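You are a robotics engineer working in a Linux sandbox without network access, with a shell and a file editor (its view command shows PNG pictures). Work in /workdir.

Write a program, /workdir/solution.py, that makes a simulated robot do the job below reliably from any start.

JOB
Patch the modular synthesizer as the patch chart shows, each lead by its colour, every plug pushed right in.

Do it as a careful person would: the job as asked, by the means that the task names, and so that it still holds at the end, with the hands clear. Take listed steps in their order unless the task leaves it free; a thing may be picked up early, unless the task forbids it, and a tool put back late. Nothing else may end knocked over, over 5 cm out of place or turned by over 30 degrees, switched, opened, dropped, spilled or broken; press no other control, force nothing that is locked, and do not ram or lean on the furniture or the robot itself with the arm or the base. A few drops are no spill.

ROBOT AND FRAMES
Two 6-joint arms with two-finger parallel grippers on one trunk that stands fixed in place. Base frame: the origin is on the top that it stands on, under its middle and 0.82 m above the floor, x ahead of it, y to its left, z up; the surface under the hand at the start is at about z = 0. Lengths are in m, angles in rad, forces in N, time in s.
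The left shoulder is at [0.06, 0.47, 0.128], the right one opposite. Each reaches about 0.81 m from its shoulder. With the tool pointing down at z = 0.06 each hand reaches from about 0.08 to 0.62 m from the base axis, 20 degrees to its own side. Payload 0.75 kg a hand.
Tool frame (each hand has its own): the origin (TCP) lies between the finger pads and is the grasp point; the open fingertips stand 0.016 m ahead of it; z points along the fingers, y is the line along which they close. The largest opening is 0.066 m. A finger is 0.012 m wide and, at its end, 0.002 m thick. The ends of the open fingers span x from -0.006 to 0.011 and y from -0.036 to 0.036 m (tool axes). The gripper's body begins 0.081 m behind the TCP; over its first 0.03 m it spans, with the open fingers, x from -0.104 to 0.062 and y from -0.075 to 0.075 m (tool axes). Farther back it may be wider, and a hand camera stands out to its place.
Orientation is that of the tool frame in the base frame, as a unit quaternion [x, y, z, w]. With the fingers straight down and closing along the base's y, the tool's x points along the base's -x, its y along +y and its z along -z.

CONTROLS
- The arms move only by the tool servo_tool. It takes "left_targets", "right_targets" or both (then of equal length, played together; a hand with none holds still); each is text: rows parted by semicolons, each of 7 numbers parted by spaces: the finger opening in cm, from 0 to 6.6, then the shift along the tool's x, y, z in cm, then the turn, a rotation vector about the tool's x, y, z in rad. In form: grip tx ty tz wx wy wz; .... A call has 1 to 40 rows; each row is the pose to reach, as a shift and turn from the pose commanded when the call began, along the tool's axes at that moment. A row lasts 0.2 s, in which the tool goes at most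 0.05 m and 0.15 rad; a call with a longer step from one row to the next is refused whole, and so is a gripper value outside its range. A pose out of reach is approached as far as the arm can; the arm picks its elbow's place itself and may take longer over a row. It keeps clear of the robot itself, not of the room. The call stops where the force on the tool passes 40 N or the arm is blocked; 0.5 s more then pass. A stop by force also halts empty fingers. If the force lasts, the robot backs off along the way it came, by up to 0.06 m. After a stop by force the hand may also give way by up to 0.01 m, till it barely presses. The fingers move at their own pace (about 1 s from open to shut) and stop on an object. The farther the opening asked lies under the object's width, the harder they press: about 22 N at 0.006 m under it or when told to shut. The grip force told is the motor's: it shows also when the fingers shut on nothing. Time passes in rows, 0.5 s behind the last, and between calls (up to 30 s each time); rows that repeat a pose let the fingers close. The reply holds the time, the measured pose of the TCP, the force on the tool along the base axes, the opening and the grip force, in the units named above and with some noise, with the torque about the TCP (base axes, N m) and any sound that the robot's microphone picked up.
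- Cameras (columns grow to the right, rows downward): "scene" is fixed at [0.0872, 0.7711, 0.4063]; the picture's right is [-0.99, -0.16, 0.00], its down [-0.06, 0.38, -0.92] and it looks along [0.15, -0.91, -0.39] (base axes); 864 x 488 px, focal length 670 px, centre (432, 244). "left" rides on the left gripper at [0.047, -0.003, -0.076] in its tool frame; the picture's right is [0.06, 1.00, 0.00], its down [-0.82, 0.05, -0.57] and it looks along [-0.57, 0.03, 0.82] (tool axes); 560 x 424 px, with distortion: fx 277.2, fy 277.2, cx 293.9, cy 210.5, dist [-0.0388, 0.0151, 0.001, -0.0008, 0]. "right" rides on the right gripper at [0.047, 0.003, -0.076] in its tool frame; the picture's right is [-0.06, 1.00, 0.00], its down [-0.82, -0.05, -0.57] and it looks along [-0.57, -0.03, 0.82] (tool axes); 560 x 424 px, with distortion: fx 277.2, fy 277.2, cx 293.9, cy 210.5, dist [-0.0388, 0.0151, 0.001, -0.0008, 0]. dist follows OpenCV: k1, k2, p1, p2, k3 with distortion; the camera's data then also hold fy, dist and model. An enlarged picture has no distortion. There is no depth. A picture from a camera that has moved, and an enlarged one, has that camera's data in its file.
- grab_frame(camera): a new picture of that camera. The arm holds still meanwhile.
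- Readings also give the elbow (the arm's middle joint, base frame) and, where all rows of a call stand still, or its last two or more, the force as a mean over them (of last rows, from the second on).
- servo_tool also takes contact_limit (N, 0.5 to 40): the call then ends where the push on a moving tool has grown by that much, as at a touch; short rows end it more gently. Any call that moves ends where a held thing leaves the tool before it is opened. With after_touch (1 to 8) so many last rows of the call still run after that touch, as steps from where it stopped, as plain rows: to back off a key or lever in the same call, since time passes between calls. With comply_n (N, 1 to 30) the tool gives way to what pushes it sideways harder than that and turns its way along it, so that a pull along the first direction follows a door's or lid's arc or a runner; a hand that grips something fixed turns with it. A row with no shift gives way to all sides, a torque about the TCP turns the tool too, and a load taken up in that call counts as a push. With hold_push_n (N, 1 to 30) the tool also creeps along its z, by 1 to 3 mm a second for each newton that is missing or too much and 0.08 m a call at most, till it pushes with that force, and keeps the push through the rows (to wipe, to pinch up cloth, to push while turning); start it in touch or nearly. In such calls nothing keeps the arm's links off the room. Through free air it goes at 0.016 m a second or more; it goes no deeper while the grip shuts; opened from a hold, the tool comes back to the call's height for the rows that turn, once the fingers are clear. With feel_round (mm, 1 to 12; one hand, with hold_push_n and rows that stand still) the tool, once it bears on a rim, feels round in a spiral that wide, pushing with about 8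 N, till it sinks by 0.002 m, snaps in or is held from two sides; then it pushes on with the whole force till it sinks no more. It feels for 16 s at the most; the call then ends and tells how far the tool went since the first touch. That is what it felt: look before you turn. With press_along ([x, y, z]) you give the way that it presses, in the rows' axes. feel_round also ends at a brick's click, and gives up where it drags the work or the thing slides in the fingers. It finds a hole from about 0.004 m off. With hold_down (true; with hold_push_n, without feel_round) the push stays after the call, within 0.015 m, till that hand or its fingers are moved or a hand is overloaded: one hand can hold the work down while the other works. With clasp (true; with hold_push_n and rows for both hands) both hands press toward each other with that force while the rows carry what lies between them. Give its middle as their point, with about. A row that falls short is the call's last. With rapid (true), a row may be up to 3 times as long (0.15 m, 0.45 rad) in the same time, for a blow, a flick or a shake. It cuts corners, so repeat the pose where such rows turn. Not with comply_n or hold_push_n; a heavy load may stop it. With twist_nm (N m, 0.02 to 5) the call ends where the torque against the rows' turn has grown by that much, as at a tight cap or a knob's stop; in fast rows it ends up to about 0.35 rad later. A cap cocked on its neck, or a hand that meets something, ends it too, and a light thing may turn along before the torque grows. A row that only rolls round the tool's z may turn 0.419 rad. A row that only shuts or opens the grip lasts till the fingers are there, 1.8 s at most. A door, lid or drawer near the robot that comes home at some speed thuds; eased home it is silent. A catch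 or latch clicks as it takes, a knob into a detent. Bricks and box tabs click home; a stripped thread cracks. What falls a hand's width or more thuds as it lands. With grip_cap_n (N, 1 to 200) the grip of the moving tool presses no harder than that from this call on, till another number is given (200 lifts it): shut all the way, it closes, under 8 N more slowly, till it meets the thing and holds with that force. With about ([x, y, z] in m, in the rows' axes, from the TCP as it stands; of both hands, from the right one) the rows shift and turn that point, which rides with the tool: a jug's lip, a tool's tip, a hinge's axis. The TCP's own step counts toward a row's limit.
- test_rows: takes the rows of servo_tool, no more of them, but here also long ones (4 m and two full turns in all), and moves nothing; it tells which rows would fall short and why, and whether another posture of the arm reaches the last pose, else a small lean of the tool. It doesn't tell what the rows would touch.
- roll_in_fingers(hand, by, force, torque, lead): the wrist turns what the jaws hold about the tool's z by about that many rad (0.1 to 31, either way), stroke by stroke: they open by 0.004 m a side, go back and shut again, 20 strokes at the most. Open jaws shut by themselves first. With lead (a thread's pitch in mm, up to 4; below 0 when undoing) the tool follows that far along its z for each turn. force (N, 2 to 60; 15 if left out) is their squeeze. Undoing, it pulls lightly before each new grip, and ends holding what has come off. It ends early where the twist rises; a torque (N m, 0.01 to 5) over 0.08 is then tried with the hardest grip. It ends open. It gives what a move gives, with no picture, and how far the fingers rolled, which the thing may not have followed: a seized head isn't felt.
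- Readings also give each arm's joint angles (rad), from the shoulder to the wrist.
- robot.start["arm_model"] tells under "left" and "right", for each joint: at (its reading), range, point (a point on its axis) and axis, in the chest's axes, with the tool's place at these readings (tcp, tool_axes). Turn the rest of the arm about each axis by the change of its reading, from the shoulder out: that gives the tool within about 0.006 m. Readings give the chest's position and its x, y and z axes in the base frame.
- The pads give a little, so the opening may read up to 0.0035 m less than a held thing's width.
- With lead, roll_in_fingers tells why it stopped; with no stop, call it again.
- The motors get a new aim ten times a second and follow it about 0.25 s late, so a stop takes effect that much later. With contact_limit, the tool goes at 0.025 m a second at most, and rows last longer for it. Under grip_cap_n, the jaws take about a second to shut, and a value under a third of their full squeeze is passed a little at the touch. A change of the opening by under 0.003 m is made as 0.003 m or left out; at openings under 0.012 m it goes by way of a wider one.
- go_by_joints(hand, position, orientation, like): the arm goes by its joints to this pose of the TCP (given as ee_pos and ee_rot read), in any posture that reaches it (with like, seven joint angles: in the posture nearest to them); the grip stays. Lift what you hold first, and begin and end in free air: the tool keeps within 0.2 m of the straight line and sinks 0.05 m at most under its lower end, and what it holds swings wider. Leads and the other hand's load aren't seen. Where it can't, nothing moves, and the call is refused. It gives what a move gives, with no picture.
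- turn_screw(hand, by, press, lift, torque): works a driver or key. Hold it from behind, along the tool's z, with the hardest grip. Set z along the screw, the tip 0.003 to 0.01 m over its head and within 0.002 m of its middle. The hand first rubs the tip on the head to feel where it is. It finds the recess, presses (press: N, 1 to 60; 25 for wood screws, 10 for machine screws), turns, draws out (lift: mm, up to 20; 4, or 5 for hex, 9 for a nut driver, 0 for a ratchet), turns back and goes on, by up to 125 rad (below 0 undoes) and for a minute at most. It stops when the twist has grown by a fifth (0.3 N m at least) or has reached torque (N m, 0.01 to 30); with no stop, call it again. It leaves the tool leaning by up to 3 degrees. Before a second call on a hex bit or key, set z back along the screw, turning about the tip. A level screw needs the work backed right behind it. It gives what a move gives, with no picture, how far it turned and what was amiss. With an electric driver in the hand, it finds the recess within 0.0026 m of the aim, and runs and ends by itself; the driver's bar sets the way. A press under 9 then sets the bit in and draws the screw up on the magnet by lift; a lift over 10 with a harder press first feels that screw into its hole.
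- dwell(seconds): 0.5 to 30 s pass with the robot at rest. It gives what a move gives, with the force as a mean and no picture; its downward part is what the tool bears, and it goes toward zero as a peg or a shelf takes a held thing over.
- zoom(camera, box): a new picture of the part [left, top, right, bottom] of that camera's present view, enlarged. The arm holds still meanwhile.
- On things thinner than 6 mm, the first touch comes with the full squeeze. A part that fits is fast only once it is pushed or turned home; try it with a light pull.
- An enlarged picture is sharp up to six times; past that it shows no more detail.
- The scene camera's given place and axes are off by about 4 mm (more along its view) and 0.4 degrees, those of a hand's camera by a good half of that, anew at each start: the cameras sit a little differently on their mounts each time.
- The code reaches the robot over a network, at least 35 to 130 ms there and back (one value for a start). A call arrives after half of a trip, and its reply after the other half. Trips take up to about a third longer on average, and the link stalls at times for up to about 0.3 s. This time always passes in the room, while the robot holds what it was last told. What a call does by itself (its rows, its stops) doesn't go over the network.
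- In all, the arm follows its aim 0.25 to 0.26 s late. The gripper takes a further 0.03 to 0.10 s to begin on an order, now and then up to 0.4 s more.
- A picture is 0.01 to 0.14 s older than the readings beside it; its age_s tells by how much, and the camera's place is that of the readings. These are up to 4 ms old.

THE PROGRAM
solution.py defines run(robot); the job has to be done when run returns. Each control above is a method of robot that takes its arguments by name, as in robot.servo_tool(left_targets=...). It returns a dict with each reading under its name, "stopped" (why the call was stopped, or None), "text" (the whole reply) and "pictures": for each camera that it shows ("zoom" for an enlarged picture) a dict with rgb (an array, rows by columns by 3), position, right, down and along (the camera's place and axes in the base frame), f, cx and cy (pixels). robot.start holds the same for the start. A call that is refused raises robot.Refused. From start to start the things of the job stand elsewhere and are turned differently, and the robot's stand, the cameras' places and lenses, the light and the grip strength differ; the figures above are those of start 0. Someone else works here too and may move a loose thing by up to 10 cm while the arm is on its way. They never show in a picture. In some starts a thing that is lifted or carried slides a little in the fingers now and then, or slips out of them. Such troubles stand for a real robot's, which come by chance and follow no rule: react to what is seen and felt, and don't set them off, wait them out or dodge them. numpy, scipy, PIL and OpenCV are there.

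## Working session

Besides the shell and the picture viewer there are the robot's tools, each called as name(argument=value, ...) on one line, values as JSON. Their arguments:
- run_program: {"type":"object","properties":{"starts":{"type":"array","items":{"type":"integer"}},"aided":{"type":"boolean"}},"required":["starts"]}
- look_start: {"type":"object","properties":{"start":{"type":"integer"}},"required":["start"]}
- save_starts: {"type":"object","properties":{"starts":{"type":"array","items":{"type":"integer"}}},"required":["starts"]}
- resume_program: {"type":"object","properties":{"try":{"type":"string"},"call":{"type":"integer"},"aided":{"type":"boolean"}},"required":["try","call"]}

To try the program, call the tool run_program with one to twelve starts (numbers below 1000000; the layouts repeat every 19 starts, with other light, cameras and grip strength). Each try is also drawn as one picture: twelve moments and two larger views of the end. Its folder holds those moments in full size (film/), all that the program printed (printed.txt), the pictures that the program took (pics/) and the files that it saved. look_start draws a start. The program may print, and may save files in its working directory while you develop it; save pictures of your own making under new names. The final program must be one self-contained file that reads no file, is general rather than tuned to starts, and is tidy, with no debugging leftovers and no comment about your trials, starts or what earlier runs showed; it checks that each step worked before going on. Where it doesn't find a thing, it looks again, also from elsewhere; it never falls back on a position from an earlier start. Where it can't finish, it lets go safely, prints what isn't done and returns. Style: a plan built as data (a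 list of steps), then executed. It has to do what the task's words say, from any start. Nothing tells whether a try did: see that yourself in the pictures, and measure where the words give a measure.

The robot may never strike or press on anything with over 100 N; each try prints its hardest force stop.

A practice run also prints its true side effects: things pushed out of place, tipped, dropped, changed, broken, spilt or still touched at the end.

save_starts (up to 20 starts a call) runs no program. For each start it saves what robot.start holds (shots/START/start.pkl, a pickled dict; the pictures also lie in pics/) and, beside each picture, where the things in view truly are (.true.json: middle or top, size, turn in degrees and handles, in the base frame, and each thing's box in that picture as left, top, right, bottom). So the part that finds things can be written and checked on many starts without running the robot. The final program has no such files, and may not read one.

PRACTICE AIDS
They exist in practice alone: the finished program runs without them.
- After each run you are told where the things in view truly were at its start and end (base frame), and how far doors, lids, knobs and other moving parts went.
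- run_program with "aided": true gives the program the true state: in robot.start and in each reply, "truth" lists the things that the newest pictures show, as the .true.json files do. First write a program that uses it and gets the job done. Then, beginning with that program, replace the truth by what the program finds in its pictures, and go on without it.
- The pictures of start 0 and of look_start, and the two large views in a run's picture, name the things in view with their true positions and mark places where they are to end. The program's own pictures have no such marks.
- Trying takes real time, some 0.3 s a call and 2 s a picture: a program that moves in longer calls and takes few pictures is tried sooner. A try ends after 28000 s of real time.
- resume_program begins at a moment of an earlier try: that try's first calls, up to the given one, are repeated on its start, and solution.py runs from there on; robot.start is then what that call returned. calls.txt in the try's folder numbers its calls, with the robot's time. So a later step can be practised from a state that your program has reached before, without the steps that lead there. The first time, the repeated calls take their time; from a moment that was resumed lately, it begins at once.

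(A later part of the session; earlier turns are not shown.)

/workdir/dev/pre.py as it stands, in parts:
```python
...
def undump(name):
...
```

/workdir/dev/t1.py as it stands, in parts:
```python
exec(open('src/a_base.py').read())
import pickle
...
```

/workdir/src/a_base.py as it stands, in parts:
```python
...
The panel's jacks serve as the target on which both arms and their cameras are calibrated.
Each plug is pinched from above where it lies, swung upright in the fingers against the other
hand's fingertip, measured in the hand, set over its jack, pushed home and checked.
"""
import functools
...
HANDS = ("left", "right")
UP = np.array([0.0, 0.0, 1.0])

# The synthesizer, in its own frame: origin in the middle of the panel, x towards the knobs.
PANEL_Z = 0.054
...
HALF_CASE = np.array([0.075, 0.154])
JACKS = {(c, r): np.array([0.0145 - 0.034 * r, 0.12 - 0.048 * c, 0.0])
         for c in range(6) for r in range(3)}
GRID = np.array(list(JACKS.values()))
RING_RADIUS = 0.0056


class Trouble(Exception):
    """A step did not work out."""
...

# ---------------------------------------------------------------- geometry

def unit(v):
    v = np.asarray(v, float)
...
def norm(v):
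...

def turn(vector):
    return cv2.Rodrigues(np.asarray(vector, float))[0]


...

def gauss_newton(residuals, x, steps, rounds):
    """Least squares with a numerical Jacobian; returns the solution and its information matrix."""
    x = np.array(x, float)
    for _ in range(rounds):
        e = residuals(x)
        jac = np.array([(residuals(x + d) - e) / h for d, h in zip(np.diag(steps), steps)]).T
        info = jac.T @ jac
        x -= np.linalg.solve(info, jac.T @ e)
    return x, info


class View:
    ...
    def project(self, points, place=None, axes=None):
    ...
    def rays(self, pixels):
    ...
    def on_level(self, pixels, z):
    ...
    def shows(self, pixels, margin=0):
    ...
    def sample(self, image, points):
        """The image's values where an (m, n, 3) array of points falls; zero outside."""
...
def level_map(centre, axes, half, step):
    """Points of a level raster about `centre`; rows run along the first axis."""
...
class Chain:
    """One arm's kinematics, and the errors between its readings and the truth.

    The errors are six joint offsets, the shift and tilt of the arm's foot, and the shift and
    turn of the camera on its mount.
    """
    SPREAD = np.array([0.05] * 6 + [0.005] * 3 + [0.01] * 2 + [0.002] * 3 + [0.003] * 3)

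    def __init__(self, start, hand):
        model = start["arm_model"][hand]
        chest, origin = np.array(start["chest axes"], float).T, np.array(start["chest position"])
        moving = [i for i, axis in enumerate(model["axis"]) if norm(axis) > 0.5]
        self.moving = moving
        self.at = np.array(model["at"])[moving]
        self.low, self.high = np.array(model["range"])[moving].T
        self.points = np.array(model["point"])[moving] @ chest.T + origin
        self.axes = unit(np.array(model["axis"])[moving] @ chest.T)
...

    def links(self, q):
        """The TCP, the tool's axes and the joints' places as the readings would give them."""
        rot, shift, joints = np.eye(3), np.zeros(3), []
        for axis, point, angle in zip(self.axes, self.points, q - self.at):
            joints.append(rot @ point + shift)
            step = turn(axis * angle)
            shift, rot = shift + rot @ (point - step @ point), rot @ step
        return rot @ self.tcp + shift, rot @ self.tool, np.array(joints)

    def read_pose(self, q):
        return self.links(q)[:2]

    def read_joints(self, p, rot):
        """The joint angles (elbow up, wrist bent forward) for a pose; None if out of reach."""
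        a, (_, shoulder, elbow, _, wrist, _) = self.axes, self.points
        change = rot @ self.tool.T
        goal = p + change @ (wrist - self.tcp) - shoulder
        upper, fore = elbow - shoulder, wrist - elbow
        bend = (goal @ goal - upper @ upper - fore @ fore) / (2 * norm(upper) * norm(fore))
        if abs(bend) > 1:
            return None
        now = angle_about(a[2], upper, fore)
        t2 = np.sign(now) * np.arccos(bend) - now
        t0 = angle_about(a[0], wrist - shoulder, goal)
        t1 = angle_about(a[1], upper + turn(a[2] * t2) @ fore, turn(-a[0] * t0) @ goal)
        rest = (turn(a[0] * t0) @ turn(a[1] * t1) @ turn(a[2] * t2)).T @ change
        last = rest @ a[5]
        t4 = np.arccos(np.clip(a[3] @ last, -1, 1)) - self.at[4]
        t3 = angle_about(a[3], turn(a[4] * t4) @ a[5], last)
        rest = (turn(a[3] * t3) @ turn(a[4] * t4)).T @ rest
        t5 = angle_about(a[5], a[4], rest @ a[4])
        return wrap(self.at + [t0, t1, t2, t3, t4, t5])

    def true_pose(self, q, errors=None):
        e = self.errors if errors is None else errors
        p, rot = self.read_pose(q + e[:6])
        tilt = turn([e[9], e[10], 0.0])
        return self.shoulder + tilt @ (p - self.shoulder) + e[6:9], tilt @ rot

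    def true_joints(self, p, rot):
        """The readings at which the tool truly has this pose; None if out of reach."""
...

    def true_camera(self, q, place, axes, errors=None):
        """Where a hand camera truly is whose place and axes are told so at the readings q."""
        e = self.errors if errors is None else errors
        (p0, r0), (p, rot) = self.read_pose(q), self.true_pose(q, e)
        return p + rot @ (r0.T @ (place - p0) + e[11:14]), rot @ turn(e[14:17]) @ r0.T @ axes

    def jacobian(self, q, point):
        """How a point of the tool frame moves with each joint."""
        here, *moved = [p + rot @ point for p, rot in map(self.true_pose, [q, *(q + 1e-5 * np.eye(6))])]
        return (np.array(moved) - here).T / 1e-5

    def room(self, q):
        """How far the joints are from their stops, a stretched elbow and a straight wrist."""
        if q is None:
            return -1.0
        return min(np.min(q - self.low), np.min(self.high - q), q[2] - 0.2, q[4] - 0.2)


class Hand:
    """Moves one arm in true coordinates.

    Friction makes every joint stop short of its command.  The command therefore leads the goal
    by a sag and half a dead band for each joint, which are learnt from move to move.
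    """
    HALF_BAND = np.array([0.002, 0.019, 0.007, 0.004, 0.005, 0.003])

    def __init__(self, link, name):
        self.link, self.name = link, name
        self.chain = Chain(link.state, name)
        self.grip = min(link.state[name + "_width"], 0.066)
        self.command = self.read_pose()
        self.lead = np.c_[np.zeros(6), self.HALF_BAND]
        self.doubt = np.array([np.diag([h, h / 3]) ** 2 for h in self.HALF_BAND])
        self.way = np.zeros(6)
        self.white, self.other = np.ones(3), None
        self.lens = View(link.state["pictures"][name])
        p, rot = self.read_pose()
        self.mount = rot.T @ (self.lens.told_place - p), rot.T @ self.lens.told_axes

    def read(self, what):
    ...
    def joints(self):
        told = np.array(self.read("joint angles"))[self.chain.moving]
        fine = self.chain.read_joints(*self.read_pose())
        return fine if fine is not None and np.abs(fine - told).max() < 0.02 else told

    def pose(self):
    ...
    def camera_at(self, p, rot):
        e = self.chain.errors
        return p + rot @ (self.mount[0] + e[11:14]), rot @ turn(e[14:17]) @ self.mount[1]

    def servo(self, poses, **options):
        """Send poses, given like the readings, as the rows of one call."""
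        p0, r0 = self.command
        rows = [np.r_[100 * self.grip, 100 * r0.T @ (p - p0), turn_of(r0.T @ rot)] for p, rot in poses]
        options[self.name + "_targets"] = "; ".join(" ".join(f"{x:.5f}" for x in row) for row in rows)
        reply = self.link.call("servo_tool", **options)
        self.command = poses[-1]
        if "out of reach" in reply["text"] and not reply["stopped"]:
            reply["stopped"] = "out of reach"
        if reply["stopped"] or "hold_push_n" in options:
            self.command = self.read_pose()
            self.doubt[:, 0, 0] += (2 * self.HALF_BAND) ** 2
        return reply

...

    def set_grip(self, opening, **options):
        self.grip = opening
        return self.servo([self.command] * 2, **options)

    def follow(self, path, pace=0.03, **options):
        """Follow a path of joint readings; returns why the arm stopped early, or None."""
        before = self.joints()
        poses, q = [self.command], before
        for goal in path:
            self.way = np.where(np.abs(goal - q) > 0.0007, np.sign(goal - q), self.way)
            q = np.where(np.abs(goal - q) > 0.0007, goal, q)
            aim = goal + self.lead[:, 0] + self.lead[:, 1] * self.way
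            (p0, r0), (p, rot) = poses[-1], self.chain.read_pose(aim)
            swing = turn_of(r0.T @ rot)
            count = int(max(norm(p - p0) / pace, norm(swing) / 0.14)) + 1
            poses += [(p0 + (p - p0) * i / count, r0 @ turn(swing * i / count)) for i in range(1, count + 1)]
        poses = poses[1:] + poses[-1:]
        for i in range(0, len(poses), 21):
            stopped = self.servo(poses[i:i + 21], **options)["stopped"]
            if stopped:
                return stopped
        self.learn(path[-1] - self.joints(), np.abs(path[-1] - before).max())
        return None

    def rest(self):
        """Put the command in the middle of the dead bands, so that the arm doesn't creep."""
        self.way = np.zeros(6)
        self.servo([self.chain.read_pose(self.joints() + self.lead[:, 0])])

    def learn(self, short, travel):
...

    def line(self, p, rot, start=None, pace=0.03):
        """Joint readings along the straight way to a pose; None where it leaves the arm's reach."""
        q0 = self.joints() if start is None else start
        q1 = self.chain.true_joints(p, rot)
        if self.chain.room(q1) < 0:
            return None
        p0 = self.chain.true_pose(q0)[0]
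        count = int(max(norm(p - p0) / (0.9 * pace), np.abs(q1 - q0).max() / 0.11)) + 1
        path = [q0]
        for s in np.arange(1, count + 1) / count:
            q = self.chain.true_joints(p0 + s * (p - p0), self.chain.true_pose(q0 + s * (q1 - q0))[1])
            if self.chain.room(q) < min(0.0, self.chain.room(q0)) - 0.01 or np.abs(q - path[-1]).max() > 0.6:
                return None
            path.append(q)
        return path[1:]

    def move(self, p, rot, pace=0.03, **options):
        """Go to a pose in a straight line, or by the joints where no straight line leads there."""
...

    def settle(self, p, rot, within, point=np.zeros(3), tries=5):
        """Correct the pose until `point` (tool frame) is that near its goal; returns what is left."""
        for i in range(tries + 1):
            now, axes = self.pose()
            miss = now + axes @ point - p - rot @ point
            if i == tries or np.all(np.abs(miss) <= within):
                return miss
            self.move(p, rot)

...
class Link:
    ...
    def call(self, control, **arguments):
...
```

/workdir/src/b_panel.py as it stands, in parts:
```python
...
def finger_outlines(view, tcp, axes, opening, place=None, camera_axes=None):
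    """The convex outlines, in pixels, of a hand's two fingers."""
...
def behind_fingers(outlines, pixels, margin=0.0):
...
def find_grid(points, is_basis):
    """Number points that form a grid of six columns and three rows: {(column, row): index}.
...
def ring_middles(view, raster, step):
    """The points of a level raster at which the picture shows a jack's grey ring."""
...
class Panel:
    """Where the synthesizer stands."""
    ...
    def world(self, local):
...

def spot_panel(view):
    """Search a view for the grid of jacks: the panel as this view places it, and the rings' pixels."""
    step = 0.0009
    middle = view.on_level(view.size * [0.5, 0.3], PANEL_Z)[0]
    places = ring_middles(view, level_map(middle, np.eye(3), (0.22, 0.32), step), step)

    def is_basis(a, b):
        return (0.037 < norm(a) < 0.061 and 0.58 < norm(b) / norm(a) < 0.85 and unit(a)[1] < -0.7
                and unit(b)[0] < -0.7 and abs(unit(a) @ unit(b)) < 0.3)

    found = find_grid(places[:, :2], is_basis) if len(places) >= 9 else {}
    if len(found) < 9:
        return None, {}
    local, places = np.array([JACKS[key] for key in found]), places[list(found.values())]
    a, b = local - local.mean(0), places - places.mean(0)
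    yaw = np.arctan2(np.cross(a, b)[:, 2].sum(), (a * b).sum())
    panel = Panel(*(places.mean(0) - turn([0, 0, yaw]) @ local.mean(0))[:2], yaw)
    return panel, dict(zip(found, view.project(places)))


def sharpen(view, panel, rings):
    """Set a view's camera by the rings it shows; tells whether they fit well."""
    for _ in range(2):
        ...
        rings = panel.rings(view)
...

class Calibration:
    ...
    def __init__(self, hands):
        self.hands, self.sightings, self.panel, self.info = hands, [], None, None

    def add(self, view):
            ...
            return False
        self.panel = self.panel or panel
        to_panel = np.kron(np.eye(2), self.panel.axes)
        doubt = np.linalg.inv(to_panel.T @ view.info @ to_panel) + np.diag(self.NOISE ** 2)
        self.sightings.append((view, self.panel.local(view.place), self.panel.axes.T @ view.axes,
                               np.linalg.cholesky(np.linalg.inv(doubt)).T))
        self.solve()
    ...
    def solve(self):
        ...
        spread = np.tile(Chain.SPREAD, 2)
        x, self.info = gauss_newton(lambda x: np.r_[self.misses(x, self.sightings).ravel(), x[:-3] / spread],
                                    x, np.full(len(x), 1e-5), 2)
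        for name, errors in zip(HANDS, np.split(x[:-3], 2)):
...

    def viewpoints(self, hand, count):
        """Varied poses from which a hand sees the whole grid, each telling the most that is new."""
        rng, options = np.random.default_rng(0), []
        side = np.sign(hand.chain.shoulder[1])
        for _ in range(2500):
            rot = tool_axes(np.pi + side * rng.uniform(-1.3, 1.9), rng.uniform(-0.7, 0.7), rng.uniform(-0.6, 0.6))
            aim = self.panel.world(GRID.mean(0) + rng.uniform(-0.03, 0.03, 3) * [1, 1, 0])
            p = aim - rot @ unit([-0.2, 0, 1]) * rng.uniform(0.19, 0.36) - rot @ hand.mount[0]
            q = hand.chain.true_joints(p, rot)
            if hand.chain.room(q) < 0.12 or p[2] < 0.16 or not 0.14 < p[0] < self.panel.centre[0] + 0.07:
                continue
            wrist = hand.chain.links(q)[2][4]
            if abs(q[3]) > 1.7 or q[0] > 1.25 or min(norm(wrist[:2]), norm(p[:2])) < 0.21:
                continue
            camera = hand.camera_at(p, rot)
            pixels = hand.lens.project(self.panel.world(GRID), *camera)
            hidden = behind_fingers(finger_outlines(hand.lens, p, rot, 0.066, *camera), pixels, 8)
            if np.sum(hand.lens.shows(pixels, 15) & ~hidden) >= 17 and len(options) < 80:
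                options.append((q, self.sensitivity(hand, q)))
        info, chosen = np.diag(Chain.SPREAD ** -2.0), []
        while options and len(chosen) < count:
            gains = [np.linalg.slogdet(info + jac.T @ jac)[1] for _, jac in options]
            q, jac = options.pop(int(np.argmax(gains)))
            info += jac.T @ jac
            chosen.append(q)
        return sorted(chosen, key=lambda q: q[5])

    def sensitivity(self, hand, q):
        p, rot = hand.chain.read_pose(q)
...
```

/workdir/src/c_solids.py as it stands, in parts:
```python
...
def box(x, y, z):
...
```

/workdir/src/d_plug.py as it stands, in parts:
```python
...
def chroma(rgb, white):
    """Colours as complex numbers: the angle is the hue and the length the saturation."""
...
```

View /workdir/tmp/m.png

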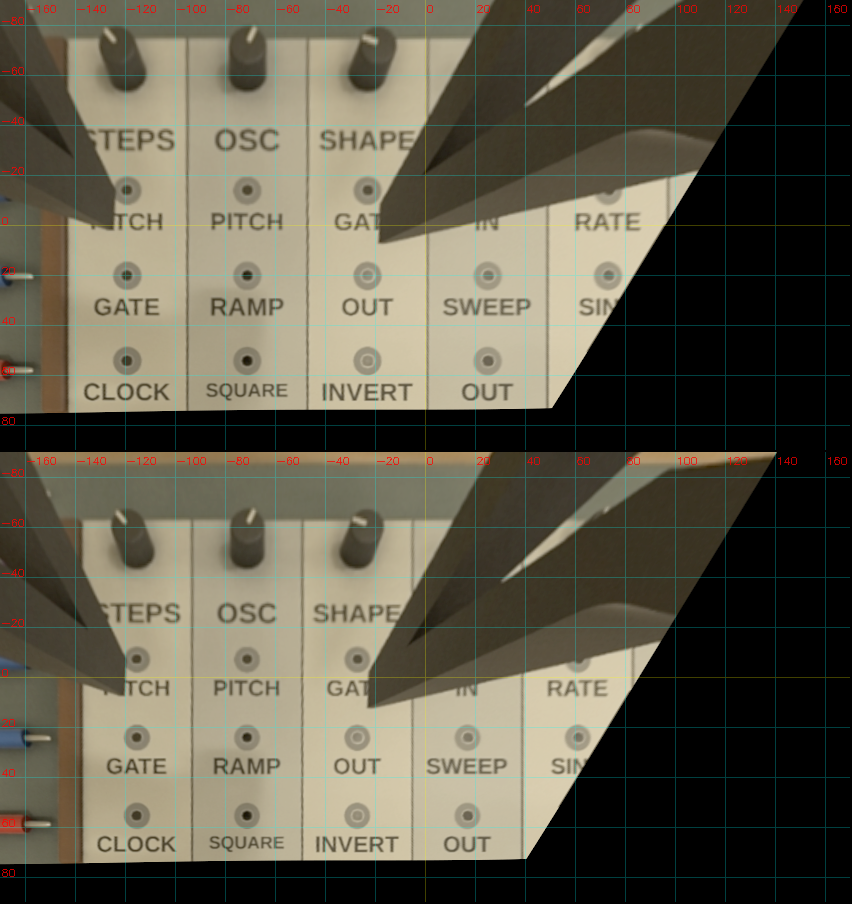

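```bash
cd /workdir; cp -r src tmp/src_old; python3 - <<'E'
s=open('src/a_base.py').read()
s=s.replace('''Each plug is pinched from above where it lies, swung upright in the fingers against the other
hand's fingertip, measured in the hand, set over its jack, pushed home and checked.
''','''Each plug is picked up where it lies and passed between the hands until one holds it upright.
That hand sets it over its jack and pushes it home while the other hand's camera watches.
''')
s=s.replace('''UP = np.array([0.0, 0.0, 1.0])
''','''X, Y, UP = np.eye(3)
''')
s=s.replace('''RING_RADIUS = 0.0056
''','''KNOBS = np.array([[0.061, 0.12 - 0.048 * c, 0.006] for c in range(6)])
RING_RADIUS = 0.0056
''')
s=s.replace('''# ---------------------------------------------------------------- geometry
''','''# ---------------------------------------------------------------- geometry
# Most of these work on single vectors and rotations as well as on stacks of them.
''')
a=s.index('def turn(vector)'); b=s.index('def gauss_newton')
s=s[:a]+'''def dot(u, v):
    return np.sum(u * v, axis=-1)


def apply(rot, v):
    return (rot @ np.asarray(v)[..., None])[..., 0]


def undo(rot):
    return np.swapaxes(rot, -1, -2)


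def turn(vector):
    return cv2.Rodrigues(np.asarray(vector, float))[0]


def turn_of(matrix):
    return Rotation.from_matrix(matrix).as_rotvec()


def spin(axis, angle):
    x, y, z = axis
    cross, angle = np.array([[0, -z, y], [z, 0, -x], [-y, x, 0]]), np.asarray(angle)[..., None, None]
    return np.eye(3) + np.sin(angle) * cross + (1 - np.cos(angle)) * (cross @ cross)


def wrap(angle):
    return (angle + np.pi) % (2 * np.pi) - np.pi


def angle_about(axis, u, v):
    return np.arctan2(np.cross(u, v) @ axis, dot(u, v) - (u @ axis) * (v @ axis))


def tool_axes(heading, pitch=0.0, roll=0.0):
    """Fingers down with the tool's x along `heading`, then pitched about y and rolled about x."""
    return spin(UP, heading) @ np.diag([1.0, -1.0, -1.0]) @ spin(Y, pitch) @ spin(X, roll)


def beyond(value, limit):
    return np.maximum(value - limit, 0.0)


'''+s[b:]
a=s.index('    def links(self, q)'); b=s.index('    def true_camera')
s=s[:a]+'''    def links(self, q):
        """The TCP, the tool's axes and the joints' places as the readings would give them."""
        rot, shift, joints = np.eye(3), np.zeros(np.shape(q)[:-1] + (3,)), []
        for axis, point, angle in zip(self.axes, self.points, (q - self.at).T):
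            joints.append(rot @ point + shift)
            rot = rot @ spin(axis, angle)
            shift = joints[-1] - rot @ point
        return rot @ self.tcp + shift, rot @ self.tool, joints

    def read_pose(self, q):
        return self.links(q)[:2]

    def read_joints(self, p, rot):
        """The joint angles (elbow up, wrist bent forward) for a pose; NaN if out of reach."""
        a, (_, shoulder, elbow, _, wrist, _) = self.axes, self.points
        change = rot @ self.tool.T
        goal = p + change @ (wrist - self.tcp) - shoulder
        upper, fore = elbow - shoulder, wrist - elbow
        bend = (dot(goal, goal) - upper @ upper - fore @ fore) / (2 * norm(upper) * norm(fore))
        now = angle_about(a[2], upper, fore)
        t2 = np.sign(now) * np.arccos(np.where(np.abs(bend) <= 1, bend, np.nan)) - now
        t0 = angle_about(a[0], wrist - shoulder, goal)
        t1 = angle_about(a[1], upper + spin(a[2], t2) @ fore, apply(spin(a[0], -t0), goal))
        rest = undo(spin(a[0], t0) @ spin(a[1], t1) @ spin(a[2], t2)) @ change
        last = rest @ a[5]
        t4 = np.arccos(np.clip(last @ a[3], -1, 1)) - self.at[4]
        t3 = angle_about(a[3], spin(a[4], t4) @ a[5], last)
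        rest = undo(spin(a[3], t3) @ spin(a[4], t4)) @ rest
        t5 = angle_about(a[5], a[4], rest @ a[4])
        return wrap(self.at + np.stack([t0, t1, t2, t3, t4, t5], -1))

    def true_pose(self, q, errors=None):
        e = self.errors if errors is None else errors
        p, rot = self.read_pose(q + e[:6])
        tilt = turn([e[9], e[10], 0.0])
        return self.shoulder + (p - self.shoulder) @ tilt.T + e[6:9], tilt @ rot

    def true_joints(self, p, rot):
        """The readings at which the tool truly has this pose; NaN if out of reach."""
        e = self.errors
        tilt = turn([e[9], e[10], 0.0])
        return wrap(self.read_joints(self.shoulder + (p - e[6:9] - self.shoulder) @ tilt, tilt.T @ rot) - e[:6])

'''+s[b:]
a=s.index('    def jacobian'); b=s.index('class Hand')
s=s[:a]+'''    def jacobian(self, q, point):
        """How a point of the tool frame moves with each joint."""
        p, rot = self.true_pose(q + 1e-5 * np.eye(7, 6))
        places = p + rot @ point
        return (places[:6] - places[6]).T / 1e-5

    def forearm(self, q):
        """Points along the forearm and the wrist."""
        p, _, joints = self.links(q)
        elbow, wrist = joints[2], joints[4]
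        return np.stack([elbow + s * (wrist - elbow) for s in (0.2, 0.4, 0.6, 0.8, 1)] + [0.8 * wrist + 0.2 * p], -2)

    def room(self, q):
        """How far the arm is from its stops, a stretched elbow, a straight wrist and the trunk."""
        trunk = np.minimum(norm(self.forearm(q)[..., :2]).min(-1) - 0.17, norm(self.read_pose(q)[0][..., :2]) - 0.14)
        limits = [(q - self.low).min(-1), (self.high - q).min(-1), q[..., 2] - 0.2, q[..., 4] - 0.2, 6 * trunk]
        return np.nan_to_num(np.min(limits, 0), nan=-1.0)


'''+s[b:]
s=s.replace("return fine if fine is not None and np.abs(fine - told).max() < 0.02 else told","return fine if np.abs(fine - told).max() < 0.02 else told")
s=s.replace("return p + rot @ (self.mount[0] + e[11:14]), rot @ turn(e[14:17]) @ self.mount[1]","return p + rot @ (self.mount[0] + e[11:14]), rot @ turn(e[14:17]) @ self.mount[1]")
open('src/a_base.py','w').write(s)
E
cat > tmp/t.py <<'E'
exec(open('/workdir/dev/lib.py').read())
st=pickle.load(open('shots/0/start.pkl','rb'))
c=Chain(st,'left'); rng=np.random.default_rng(0); c.errors=rng.normal(size=17)*c.SPREAD*.5
print(c.low,c.high)
N=20000; t=time.time()
p=rng.uniform([.1,-.2,0],[.5,.4,.3],(N,3)); rot=tool_axes(rng.uniform(-3,3,N),rng.uniform(-.6,.6,N),rng.uniform(-.6,.6,N))
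q=c.true_joints(p,rot); r=c.room(q); print(time.time()-t,(r>0).mean())
pp,rr=c.true_pose(q[r>0]); print(np.abs(pp-p[r>0]).max(),np.abs(rr-rot[r>0]).max())
i=np.argmax(r); t=time.time()
for _ in range(100): a=c.true_joints(p[i],rot[i])
print((time.time()-t)/100,a-q[i]); t=time.time()
for _ in range(100): a=c.true_pose(q[i])
print((time.time()-t)/100,c.room(q[i]),c.jacobian(q[i],np.zeros(3)))
d=pickle.load(open('runs/015_start0/pole.pkl','rb')); Q=np.array([a for a,b in d]); ok=np.array(['every row is in reach' in b for a,b in d]); c.errors*=0
r=c.room(Q)
for lo,hi in((-9,-.1),(-.1,0),(0,.1),(.1,.2),(.2,.3),(.3,9)):
    m=(r>lo)&(r<=hi); print(lo,hi,m.sum(),ok[m].sum())
for a,b in d:
    if c.room(a)>0 and 'every row' not in b: print(np.round(a,2),np.round(c.read_pose(a)[0],2),np.round(c.forearm(a)[4],2),round(float(c.room(a)),2),b[:170])
E
python3 tmp/t.py
```

```text
[-3.0543 -1.8151  0.0349 -3.0543 -1.8326 -3.0543] [3.0543 1.2217 3.1067 3.0543 2.1991 3.0543]
0.12228679656982422 0.5877
0.00016635183539287501 0.0001603423712350921
0.0003216052055358887 [0. 0. 0. 0. 0. 0.]
0.00011898517608642578 0.9994554244524059 [[-0.076   0.0068 -0.289   0.0218 -0.198  -0.0001]
 [-0.3707 -0.0024  0.0022 -0.171  -0.0259  0.    ]
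 [ 0.0021 -0.3717 -0.2938  0.0676 -0.0016 -0.    ]]
-9 -0.1 112 7
-0.1 0 23 8
0 0.1 22 12
0.1 0.2 20 13
0.2 0.3 23 19
0.3 9 60 56
[ 1.61 -0.43  2.45 -0.36  0.65  2.54] [0.09 0.18 0.12] [0.05 0.27 0.29] 0.36 left hand would fall short: row 1 (row 1: the arm would meet the robot's body; short by 0.051 m and 0.192 rad; no clear posture reaches the last pose from here; it does w
[ 1.5  -0.21  1.92 -0.3   0.97  1.12] [0.14 0.09 0.22] [0.08 0.18 0.39] 0.1 left hand would fall short: row 1 (row 1: the arm would meet the robot's body; short by 0.045 m and 0.175 rad; no clear posture reaches the last pose from here; it does w
[ 1.35  0.11  1.25 -0.07  1.49  1.8 ] [0.17 0.04 0.29] [0.15 0.09 0.48] 0.01 left hand would fall short: row 1 (row 1: the arm would meet the robot's body; short by 0.004 m and 0.017 rad; no clear posture reaches the last pose from here; it does w
[ 1.75 -0.39  2.28 -0.64  0.85 -1.28] [0.09 0.15 0.18] [0.02 0.25 0.33] 0.19 left hand would fall short: row 1 (row 1: joint 6 at its end (1 is at the shoulder); short by 0.068 m and 0.925 rad; no clear posture reaches the last pose from here; it 
[ 1.37 -0.4   1.82 -0.08  1.47  2.33] [0.13 0.2  0.28] [0.11 0.24 0.47] 0.53 left hand would fall short: row 1 (row 1: the arm would meet the robot's body; short by 0.009 m and 0.052 rad; no clear posture reaches the last pose from here; it does w
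[ 1.5  -0.27  2.04 -0.09  0.85 -0.13] [0.1 0.1 0.2] [0.08 0.2  0.37] 0.0 left hand would fall short: row 1 (row 1: the arm would meet the robot's body; short by 0.067 m and 0.559 rad; no clear posture reaches the last pose from here; it does w
[ 1.34  0.13  1.81 -0.46  1.28 -1.82] [0.23 0.13 0.13] [0.15 0.1  0.31] 0.06 left hand would fall short: row 1 (row 1: joint 6 at its end (1 is at the shoulder); short by 0.043 m and 1.187 rad; another posture of the arm reaches the last pose)
[ 1.4  -0.31  1.97  0.12  0.97  0.33] [0.1  0.11 0.23] [0.1  0.21 0.41] 0.06 left hand would fall short: row 1 (row 1: the arm would meet the robot's body; short by 0.027 m and 0.157 rad; no clear posture reaches the last pose from here; it does w
[ 1.35  0.03  1.83 -0.02  1.41  0.62] [0.14 0.15 0.14] [0.14 0.12 0.34] 0.08 left hand would fall short: row 1 (row 1: the arm would meet the robot's body; short by 0.006 m and 0.017 rad; no clear posture reaches the last pose from here; it does w
[ 1.37 -0.13  2.24  0.18  0.64  1.74] [0.11 0.12 0.1 ] [0.12 0.2  0.28] 0.12 left hand would fall short: row 1 (row 1: the arm would meet the robot's body; short by 0.01 m and 0.035 rad; no clear posture reaches the last pose from here; it does wi
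[ 1.71 -0.2   2.61 -1.1   0.51  1.29] [0.11 0.18 0.05] [0.03 0.27 0.21] 0.31 left hand would fall short: row 1 (row 1: the arm would meet the robot's body; short by 0.102 m and 0.593 rad; no clear posture reaches the last pose from here; it does w
[ 1.42 -0.23  2.14 -0.07  0.85  1.1 ] [0.12 0.13 0.15] [0.1  0.2  0.33] 0.23 left hand would fall short: row 1 (row 1: the arm would meet the robot's body; short by 0.025 m and 0.07 rad; no clear posture reaches the last pose from here; it does wi
[ 1.7  -0.01  2.22 -0.57  1.02  1.41] [0.11 0.17 0.07] [0.02 0.18 0.25] 0.04 left hand would fall short: row 1 (row 1: the arm would meet the robot's body; short by 0.094 m and 0.314 rad; no clear posture reaches the last pose from here)
[ 1.41 -0.42  2.1  -0.39  1.16  2.78] [0.18 0.19 0.22] [0.1  0.24 0.39] 0.27 left hand would fall short: row 1 (row 1: the arm would meet the robot's body; short by 0.011 m and 0.105 rad; no clear posture reaches the last pose from here; it does w
[ 1.35 -0.05  1.83  0.34  1.56  1.55] [0.06 0.16 0.18] [0.13 0.14 0.37] 0.1 left hand would fall short: row 1 (row 1: the arm would meet the robot's body; short by 0.008 m and 0.017 rad; no clear posture reaches the last pose from here; it does w
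[ 1.41 -0.24  2.36 -0.07  0.53 -1.07] [0.12 0.14 0.1 ] [0.1  0.23 0.28] 0.26 left hand would fall short: row 1 (row 1: the arm would meet the robot's body; short by 0.051 m and 0.628 rad; no clear posture reaches the last pose from here; it does w
[ 1.59 -0.35  2.38  0.01  0.85 -1.81] [0.05 0.2  0.1 ] [0.06 0.25 0.3 ] 0.38 left hand would fall short: row 1 (row 1: joint 6 at its end (1 is at the shoulder); short by 0.089 m and 0.96 rad; no clear posture reaches the last pose from here; it d
[ 1.37  0.13  2.11  0.26  1.23 -0.32] [0.07 0.19 0.05] [0.13 0.14 0.23] 0.13 left hand would fall short: row 1 (row 1: the arm would meet the robot's body; short by 0.012 m and 0.07 rad; no clear posture reaches the last pose from here; it does wi
[ 1.57 -0.13  2.52  0.06  0.46 -1.43] [0.05 0.19 0.02] [0.06 0.24 0.21] 0.26 left hand would fall short: row 1 (row 1: the arm would meet the robot's body; short by 0.106 m and 1.012 rad; no clear posture reaches the last pose from here; it does w
[ 1.64 -0.22  1.84 -0.67  1.08  1.81] [0.14 0.08 0.28] [0.04 0.18 0.42] 0.01 left hand would fall short: row 1 (row 1: the arm would meet the robot's body; short by 0.069 m and 0.297 rad; no clear posture reaches the last pose from here; it does w
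[ 1.85 -0.12  2.04 -0.41  1.36  0.08] [0.06 0.18 0.15] [-0.02  0.18  0.33] 0.04 left hand would fall short: row 1 (row 1: the arm would meet the robot's body; short by 0.126 m and 0.977 rad; no clear posture reaches the last pose from here)
[ 1.41 -0.35  2.38  0.31  0.56  2.44] [0.08 0.14 0.13] [0.09 0.25 0.3 ] 0.13 left hand would fall short: row 1 (row 1: the arm would meet the robot's body; short by 0.016 m and 0.087 rad; no clear posture reaches the last pose from here; it does w
[ 1.39 -0.15  2.16  0.23  0.73 -1.65] [0.1  0.11 0.12] [0.11 0.19 0.3 ] 0.02 left hand would fall short: row 1 (row 1: the arm would meet the robot's body; short by 0.038 m and 0.489 rad; no clear posture reaches the last pose from here; it does w
[ 1.37 -0.09  1.7  -0.18  1.48  1.35] [0.17 0.14 0.23] [0.13 0.15 0.42] 0.14 left hand would fall short: row 1 (row 1: the arm would meet the robot's body; short by 0.009 m and 0.017 rad; no clear posture reaches the last pose from here; it does w
[ 1.43 -0.02  2.34 -0.74  0.31  1.55] [0.16 0.1  0.06] [0.1  0.2  0.22] 0.11 left hand would fall short: row 1 (row 1: the arm would meet the robot's body; short by 0.034 m and 0.122 rad; no clear posture reaches the last pose from here; it does w
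```

```bash
cd /workdir; cat > tmp/t.py <<'E'
exec(open('/workdir/dev/lib.py').read())
st=pickle.load(open('shots/0/start.pkl','rb')); c=Chain(st,'left')
d=[(a,b) for a,b in pickle.load(open('runs/015_start0/pole.pkl','rb')) if 'at its end' not in b]
Q=np.array([a for a,b in d]); ok=np.array(['every row is in reach' in b for a,b in d]); r=c.room(Q)
for lo,hi in((0,1.1),(1.1,1.2),(1.2,1.25),(1.25,1.3),(1.3,1.35),(1.35,1.4),(1.4,1.5),(1.5,9)):
    m=(Q[:,0]>lo)&(Q[:,0]<=hi); print(lo,hi,m.sum(),ok[m].sum())
for a,b in d:
    if (a[0]<1.33)!=('every row' in b): print(np.round(a,2),np.round(c.read_pose(a)[0],2),np.round(c.forearm(a)[4],2),round(float(c.room(a)),2),b[:90])
c2=Chain(st,'right'); print(c2.at,c2.axes[0],c.axes[0],c2.forearm(c2.at)[4],c2.low,c2.high)
E
python3 tmp/t.py
```

```text
0 1.1 37 37
1.1 1.2 29 29
1.2 1.25 13 13
1.25 1.3 17 17
1.3 1.35 22 19
1.35 1.4 23 0
1.4 1.5 46 0
1.5 9 65 0
[ 1.33  0.79  0.78 -0.31  1.88  1.29] [0.24 0.   0.12] [ 0.19 -0.07  0.3 ] 0.0 every row is in reach
[ 1.34  0.59  1.26 -0.06  1.04 -0.66] [ 0.2  -0.07  0.07] [ 0.17 -0.02  0.26] -0.03 every row is in reach
[ 1.34 -0.39  2.11 -0.23  0.93  2.  ] [0.17 0.15 0.21] [0.11 0.24 0.38] 0.51 every row is in reach
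[1.34 0.6  1.44 0.04 1.46 1.59] [0.15 0.06 0.02] [ 0.17 -0.    0.21] -0.03 every row is in reach
[ 1.34  0.64  1.14 -0.11  1.93  2.17] [0.18 0.07 0.1 ] [ 0.18 -0.04  0.27] -0.01 every row is in reach
[1.34 0.99 0.62 0.21 2.   1.13] [ 0.14 -0.02  0.06] [ 0.19 -0.1   0.23] -0.02 every row is in reach
[0.8933 0.233  1.2347 0.0002 1.687  0.8919] [0. 0. 1.] [ 0.  0. -1.] [ 0.3268 -0.1383  0.437 ] [-3.0543 -1.8151  0.0349 -3.0543 -1.8326 -3.0543] [3.0543 1.2217 3.1067 3.0543 2.1991 3.0543]
```

```bash
cd /workdir; python3 - <<'E'
s=open('src/a_base.py').read()
a=s.index('    def room(self, q)'); b=s.index('class Hand')
s=s[:a]+'''    def room(self, q):
        """How far the arm is from its stops, a stretched elbow, a straight wrist and the trunk."""
        limits = [(q - self.low).min(-1), (self.high - q).min(-1), q[..., 2] - 0.2, q[..., 4] - 0.2,
                  4 * (self.WAIST_AT_TRUNK - q[..., 0])]
        return np.nan_to_num(np.min(limits, 0), nan=-1.0)


'''+s[b:]
s=s.replace('''[0.002] * 3 + [0.003] * 3)
''','''[0.002] * 3 + [0.003] * 3)
    WAIST_AT_TRUNK = 1.335
''')
a=s.index('    def line(self'); b=s.index('    def settle(')
s=s[:a]+'''    def move(self, p, rot, pace=0.03):
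        """Go a short way in a straight line."""
        p0, r0 = self.pose()
        swing = turn_of(r0.T @ rot)
        shares = np.linspace(0, 1, int(max(norm(p - p0) / (0.9 * pace), norm(swing) / 0.11)) + 2)[1:]
        path = self.chain.true_joints(p0 + shares[:, None] * (p - p0), r0 @ spin(unit(swing), shares * norm(swing)))
        if self.chain.room(path).min() < min(0.0, self.chain.room(self.joints())) - 0.02:
            raise Trouble(f"the {self.name} hand can't reach {np.round(p, 3)}")
        self.follow(path, pace)

'''+s[b:]
a=s.index('    def follow(self'); b=s.index('    def rest(')
s=s[:a]+'''    def follow(self, path, pace=0.03):
        """Follow a path of joint readings."""
        before = self.joints()
        poses, q = [self.command], before
        for goal in path:
            self.way = np.where(np.abs(goal - q) > 0.0007, np.sign(goal - q), self.way)
            q = np.where(np.abs(goal - q) > 0.0007, goal, q)
            aim = goal + self.lead[:, 0] + self.lead[:, 1] * self.way
            (p0, r0), (p, rot) = poses[-1], self.chain.read_pose(aim)
            swing = turn_of(r0.T @ rot)
            count = int(max(norm(p - p0) / pace, norm(swing) / 0.14)) + 1
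            poses += [(p0 + (p - p0) * i / count, r0 @ turn(swing * i / count)) for i in range(1, count + 1)]
        poses = poses[1:] + poses[-1:]
        for i in range(0, len(poses), 21):
            self.servo(poses[i:i + 21])
        self.learn(path[-1] - self.joints(), np.abs(path[-1] - before).max())

'''+s[b:]
a=s.index('    def servo(self'); b=s.index('    def set_grip(')
s=s[:a]+'''    def servo(self, poses):
        """Send poses, given like the readings, as the rows of one call."""
        if self.command is None:
            self.take_up_command()
        p0, r0 = self.command
        rows = [np.r_[100 * self.grip, 100 * r0.T @ (p - p0), turn_of(r0.T @ rot)] for p, rot in poses]
        text = "; ".join(" ".join(f"{x:.5f}" for x in row) for row in rows)
        reply = self.link.call("servo_tool", **{self.name + "_targets": text})
        self.command = poses[-1]
        stopped = reply["stopped"] or ("out of reach" if "out of reach" in reply["text"] else None)
        if stopped:
            self.take_up_command()
            raise Trouble(f"the {self.name} hand was stopped: {stopped}")

    def take_up_command(self):
        """Give the present pose as an absolute command, so that the command is known again."""
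        self.command, self.way = self.read_pose(), np.zeros(6)
        p, rot = self.chain.read_pose(self.joints() + self.lead[:, 0])
        try:
            self.link.call("go_by_joints", hand=self.name, position=list(p), like=self.read("joint angles"),
                           orientation=list(Rotation.from_matrix(rot).as_quat()))
            self.command = p, rot
        except Trouble:
            self.doubt[:, 0, 0] += (2 * self.HALF_BAND) ** 2

'''+s[b:]
s=s.replace('''        if self.command is None:
            self.take_up_command()
''','')
s=s.replace('''    def set_grip(self, opening, **options):
        self.grip = opening
        return self.servo([self.command] * 2, **options)
''','''    def set_grip(self, opening):
        self.grip = opening
        self.servo([self.command] * 2)
''')
s=s.replace('''        self.white, self.other = np.ones(3), None
''','''        self.white, self.other, self.hold = np.ones(3), None, None
''')
open('src/a_base.py','w').write(s)

s=open('src/b_panel.py').read()
a=s.index('    def viewpoints(self'); b=s.index('    def sensitivity')
s=s[:a]+'''    def viewpoints(self, hand, count):
        """Varied poses from which a hand sees the whole grid, each telling the most that is new."""
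        rng, n, options = np.random.default_rng(0), 2500, []
        side = np.sign(hand.chain.shoulder[1])
        rot = tool_axes(np.pi + side * rng.uniform(-1.3, 1.9, n), rng.uniform(-0.7, 0.7, n), rng.uniform(-0.6, 0.6, n))
        aim = self.panel.world(GRID.mean(0) + rng.uniform(-0.03, 0.03, (n, 3)) * [1, 1, 0])
        p = aim - rot @ unit([-0.2, 0, 1]) * rng.uniform(0.19, 0.36, (n, 1)) - rot @ hand.mount[0]
        q = hand.chain.true_joints(p, rot)
        fit = ((hand.chain.room(q) > 0.15) & (np.abs(q[:, 3]) < 1.7) & (p[:, 2] > 0.16) & (p[:, 0] > 0.14)
               & (p[:, 0] < self.panel.centre[0] + 0.07) & (norm(p[:, :2]) > 0.21))
        for i in np.flatnonzero(fit):
            camera = hand.camera_at(p[i], rot[i])
            pixels = hand.lens.project(self.panel.world(GRID), *camera)
            hidden = behind_fingers(finger_outlines(hand.lens, p[i], rot[i], 0.066, *camera), pixels, 8)
            if np.sum(hand.lens.shows(pixels, 15) & ~hidden) >= 17 and len(options) < 80:
                options.append((q[i], self.sensitivity(hand, q[i])))
        info, chosen = np.diag(Chain.SPREAD ** -2.0), []
        while options and len(chosen) < count:
            gains = [np.linalg.slogdet(info + jac.T @ jac)[1] for _, jac in options]
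            q, jac = options.pop(int(np.argmax(gains)))
            info += jac.T @ jac
            chosen.append(q)
        return sorted(chosen, key=lambda q: q[5])

'''+s[b:]
s=s.replace('''        self.panel = self.panel or panel
        to_panel''','''        self.panel = self.panel or panel
        beside = view.sample(view.rgb.astype(np.float32), self.panel.world(GRID[:, None] + 0.013 * np.array([Y, -Y])))
        self.whites[view.hand.name].append(np.median(beside.reshape(-1, 3), 0))
        view.hand.white = np.median(self.whites[view.hand.name], 0)
        to_panel''')
s=s.replace('''        self.hands, self.sightings, self.panel, self.info = hands, [], None, None
''','''        self.hands, self.sightings, self.panel = hands, [], None
        self.whites = {name: [] for name in hands}
''')
s=s.replace("x, self.info = gauss_newton(","x, _ = gauss_newton(")
s=s.replace('''                                    x, np.full(len(x), 1e-5), 2)''','''                            x, np.full(len(x), 1e-5), 2)''')
s=s.replace('''def sharpen(view''','''def find_panel_again(view, panel):
    """Where a calibrated view shows the panel, which may have been moved; None if it doesn't."""
    step = 0.002
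    local = level_map(np.zeros(3), np.eye(3), HALF_CASE + 0.01, step)
    pattern = np.all(np.abs(local[..., :2]) < HALF_CASE - [0, 0.01], axis=-1).astype(np.float32)
    pattern[norm(local[:, :, None, :2] - KNOBS[:, :2]).min(-1) < 0.009] = 0.0
    pattern[norm(local[:, :, None] - GRID).min(-1) < RING_RADIUS] = 0.3
    whiteness, guesses = np.minimum((view.rgb / view.white).min(2), 0.9).astype(np.float32), []
    for yaw in panel.stand[2] + np.radians(np.arange(-24, 25, 2)):
        raster = level_map(panel.centre, spin(UP, yaw), HALF_CASE + 0.13, step)
        _, score, _, (j, i) = cv2.minMaxLoc(cv2.matchTemplate(view.sample(whiteness, raster), pattern, cv2.TM_CCOEFF))
        guesses.append((score, Panel(*raster[i + pattern.shape[0] // 2, j + pattern.shape[1] // 2, :2], yaw)))
    guess = max(guesses, key=lambda guess: guess[0])[1]
    seen = ring_middles(view, level_map(guess.centre, guess.axes, HALF_CASE + 0.02, 0.0009), 0.0009)
    pairs = [(key, place) for key in JACKS for place in seen if norm(place - guess.jack(key)) < 0.011]
    best = None
    for pair in itertools.combinations(pairs, 2):
        trial = panel_through([key for key, _ in pair], np.array([place for _, place in pair]))
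        agree = {key: place for key, place in pairs if norm(place - trial.jack(key)) < 0.0015}
        if len(agree) >= 3 and (best is None or len(agree) > len(best)):
            best = agree
    rings = panel_through(best, np.array(list(best.values()))).rings(view) if best else {}
    return panel_through(rings, view.on_level(list(rings.values()), PANEL_Z)) if len(rings) >= 3 else None


def sharpen(view''')
a=s.index('def spot_panel'); 
s=s[:a]+'''def panel_through(keys, places):
    """The panel that has these jacks at these places."""
    local = np.array([JACKS[key] for key in keys])
    a, b = local - local.mean(0), places - places.mean(0)
    yaw = np.arctan2(np.cross(a, b)[:, 2].sum(), (a * b).sum())
    return Panel(*(places.mean(0) - spin(UP, yaw) @ local.mean(0))[:2], yaw)


'''+s[a:]
a=s.index('    local, places = np.array([JACKS[key] for key in found])'); b=s.index('def find_panel_again')
s=s[:a]+'''    places = places[list(found.values())]
    return panel_through(found, places), dict(zip(found, view.project(places)))


'''+s[b:]
open('src/b_panel.py','w').write(s)
E
cat > src/e_chart.py <<'E'


# ---------------------------------------------------------------- the chart

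HUES = {"red": 0, "orange": 25, "yellow": 52, "green": 130, "cyan": 185, "blue": 225, "purple": 280, "pink": 330}


def name_of(colour):
    return min(HUES, key=lambda name: abs(wrap(np.angle(colour) - np.radians(HUES[name]))))


def chart_discs(view):
    """The pixels of the discs that stand for the jacks on the chart: {jack: pixel}."""
    paper = cv2.GaussianBlur((view.rgb / view.white).min(2).astype(np.float32), (0, 0), 0.8)

    def around(radius):
        shifts = radius * np.exp(1j * np.arange(16) * np.pi / 8)
        return np.array([cv2.warpAffine(paper, np.array([[1, 0, s.real], [0, 1, s.imag]]), paper.shape[::-1])
                         for s in shifts])

    score = np.max([1 - around(0.55 * r).max(0) / (np.sort(around(1.5 * r), 0)[4] + 0.05) for r in (3.5, 4.5, 6, 8)], 0)
    score = cv2.GaussianBlur(score, (0, 0), 1.0)
    pixels = np.argwhere((score == ndimage.maximum_filter(score, 11)) & (score > 0.3))[:, ::-1].astype(float)
    right, down = view.axes[:, :2].T @ -Y, view.axes[:, :2].T @ -unit([0.5, 0, 1])

    def is_basis(a, b):
        return 20 < norm(a) < 90 and 0.4 < norm(b) / norm(a) < 1 and min(unit(a) @ unit(right), unit(b) @ unit(down)) > 0.8

    found = find_grid(pixels, is_basis) if len(pixels) >= 16 else {}
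    if len(found) < len(JACKS):
        return {}
    nodes = np.array(list(found), float)
    mapping = cv2.findHomography(nodes, pixels[list(found.values())])[0]
    return dict(zip(found, cv2.perspectiveTransform(nodes[None], mapping)[0]))


def read_patch(view, discs):
    """The leads that the chart shows, as (colour, jack, jack); None if its discs don't pair up."""
    smooth = cv2.GaussianBlur(view.rgb.astype(np.float32), (0, 0), 1.0)
    colours = {jack: chroma(smooth[round(v), round(u)], view.white) for jack, (u, v) in discs.items()}
    jacks = sorted(jack for jack in colours if abs(colours[jack]) > 0.3)
    partner = {a: min((b for b in jacks if b != a), key=lambda b: abs(np.angle(colours[a] / colours[b])), default=None)
               for a in jacks}
    if not jacks or any(partner.get(b) != a or abs(np.angle(colours[a] / colours[b])) > 0.2 for a, b in partner.items()):
        return None
    return [((colours[a] + colours[b]) / 2, a, b) for a, b in partner.items() if a < b]


def meeting_point(places, rays):
    """The point nearest to some lines."""
    across = np.eye(3) - rays[:, :, None] * rays[:, None]
    return np.linalg.solve(across.sum(0), apply(across, places).sum(0))


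def chart_corners(readings):
    """The corners of a box round the chart, from its discs as seen in several views."""
    places = np.array([view.place for view, _ in readings])
    discs = np.array([meeting_point(places, np.array([view.rays([pixels[jack]])[0] for view, pixels in readings]))
                      for jack in JACKS])
    across, down, _ = np.linalg.lstsq(np.c_[np.array(list(JACKS)), np.ones(len(JACKS))], discs, rcond=None)[0]
    back = unit(np.cross(across, down))
    return discs.mean(0) + box((-3.8, 3.8), (-4.2, 5.0), (-0.003, 0.08)) @ np.array([across, down, back])
E
cat > tmp/t.py <<'E'
exec(open('/workdir/dev/lib.py').read())
e,st=pickle.load(open('runs/010_start0/cal.pkl','rb')); P=Panel(*st)
for f in ['jraw','front','diag','side','plugraw0','plugraw2']:
    v=undump(f'runs/010_start0/{f}.pkl'); v.white=np.array([153,140,105.]); t=time.time()
    r=find_panel_again(v,Panel(*(st+[.05,-.07,.13]))); print(f,v.size,None if r is None else (r.stand-st)*1000,round(time.time()-t,2))
E
python3 tmp/t.py
```

```text
jraw [560 424] [-3.3207 46.8755 -1.286 ] 0.23
front [560 420] None 0.18
diag [560 420] None 0.17
side [560 420] None 0.18
plugraw0 [560 424] None 0.19
plugraw2 [560 424] None 0.17
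```

```bash
cd /workdir; python3 dev/mont.py 3 400 runs/010_start0/{jraw,front,diag,side,plugraw0,plugraw2}.png; sed -n 1,25p dev/e8.py | cut -c1-220
```

```text
def run(robot):
    link=Link(robot); hands={h:Hand(link,h) for h in HANDS}
    L,R=hands['left'],hands['right']
    panel=load_cal(hands,'/workdir/runs/010_start0/cal.pkl'); yaw=panel.stand[2]
    R.move(np.array([.3,-.25,.25]),tool_axes(np.pi))
    plug=(panel.world(np.array([-.0063,.2045-.011,.013-PANEL_Z])),-panel.axes[:,1])
    hold=hold_at(np.pi/2,.0125); rot=tool_axes(yaw-np.pi/2); p=plug[0]-rot@hold[0]
    L.grip=.03; L.move(p+[0,0,.1],rot); L.move(p+[0,0,.02],rot); L.move(p+[0,0,.006],rot); say(L.settle(p+[0,0,.006],rot,.0006))
    L.move(p,rot,pace=.003); say('down',L.pose()[0]-p,L.read('contact_force')); say(L.settle(p,rot,.0006))
    shoot(link,'a',[L],plug[0])
    L.set_grip(0.0); say('w',L.read('width'),L.read('grasp_force'),link.state['t'])
    L.move(p+[0,0,.1],rot); p1,r1=L.pose(); shoot(link,'b',[L],p1+r1@hold[0]); say(truth(link,'blue'))
    S=np.array([.28,.08,.19]); t=time.time()
    cost,plug,P,qs,gap,up,pin=plan_regrasp(L,R,hold,S,np.array([0,1.,0])); say('plan',time.time()-t,cost,plug,gap,[p[1][:,2] for p in P],qs)
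    say(L.move(*P[0]),L.settle(*P[0],.001))
    R.grip=.024; back=(P[2][0]-.04*P[2][1][:,2],P[2][1])
    say(R.move(back[0]-.04*back[1][:,2],back[1]),R.move(*back)); shoot(link,'c',[L,R],plug[0]); scene(link,'c_scene',S,120)
    say(R.move(*P[2],pace=.01),R.settle(*P[2],.0007,PAD)); shoot(link,'d',[L,R],plug[0])
    R.set_grip(0.0); say('w',R.read('width'),R.read('grasp_force'),L.read('width')); shoot(link,'e',[L,R],plug[0])
    L.set_grip(.024); shoot(link,'f',[L,R],plug[0])
    sw=turn_of(P[0][1].T@P[1][1]); path=[]
    for s in np.linspace(0,1,14)[1:]:
        r=P[0][1]@turn(sw*s); c=(1-s)*(P[0][0]+P[0][1]@PAD)+s*(P[1][0]+P[1][1]@PAD); path.append(L.chain.true_joints(c-r@PAD,r))
    say(L.follow(path),L.settle(*P[1],.0007,PAD)); shoot(link,'g',[L,R],plug[0]); scene(link,'g_scene',S,120)
    L.set_grip(0.0); say('w',L.read('width')); shoot(link,'h',[L,R],plug[0])
```

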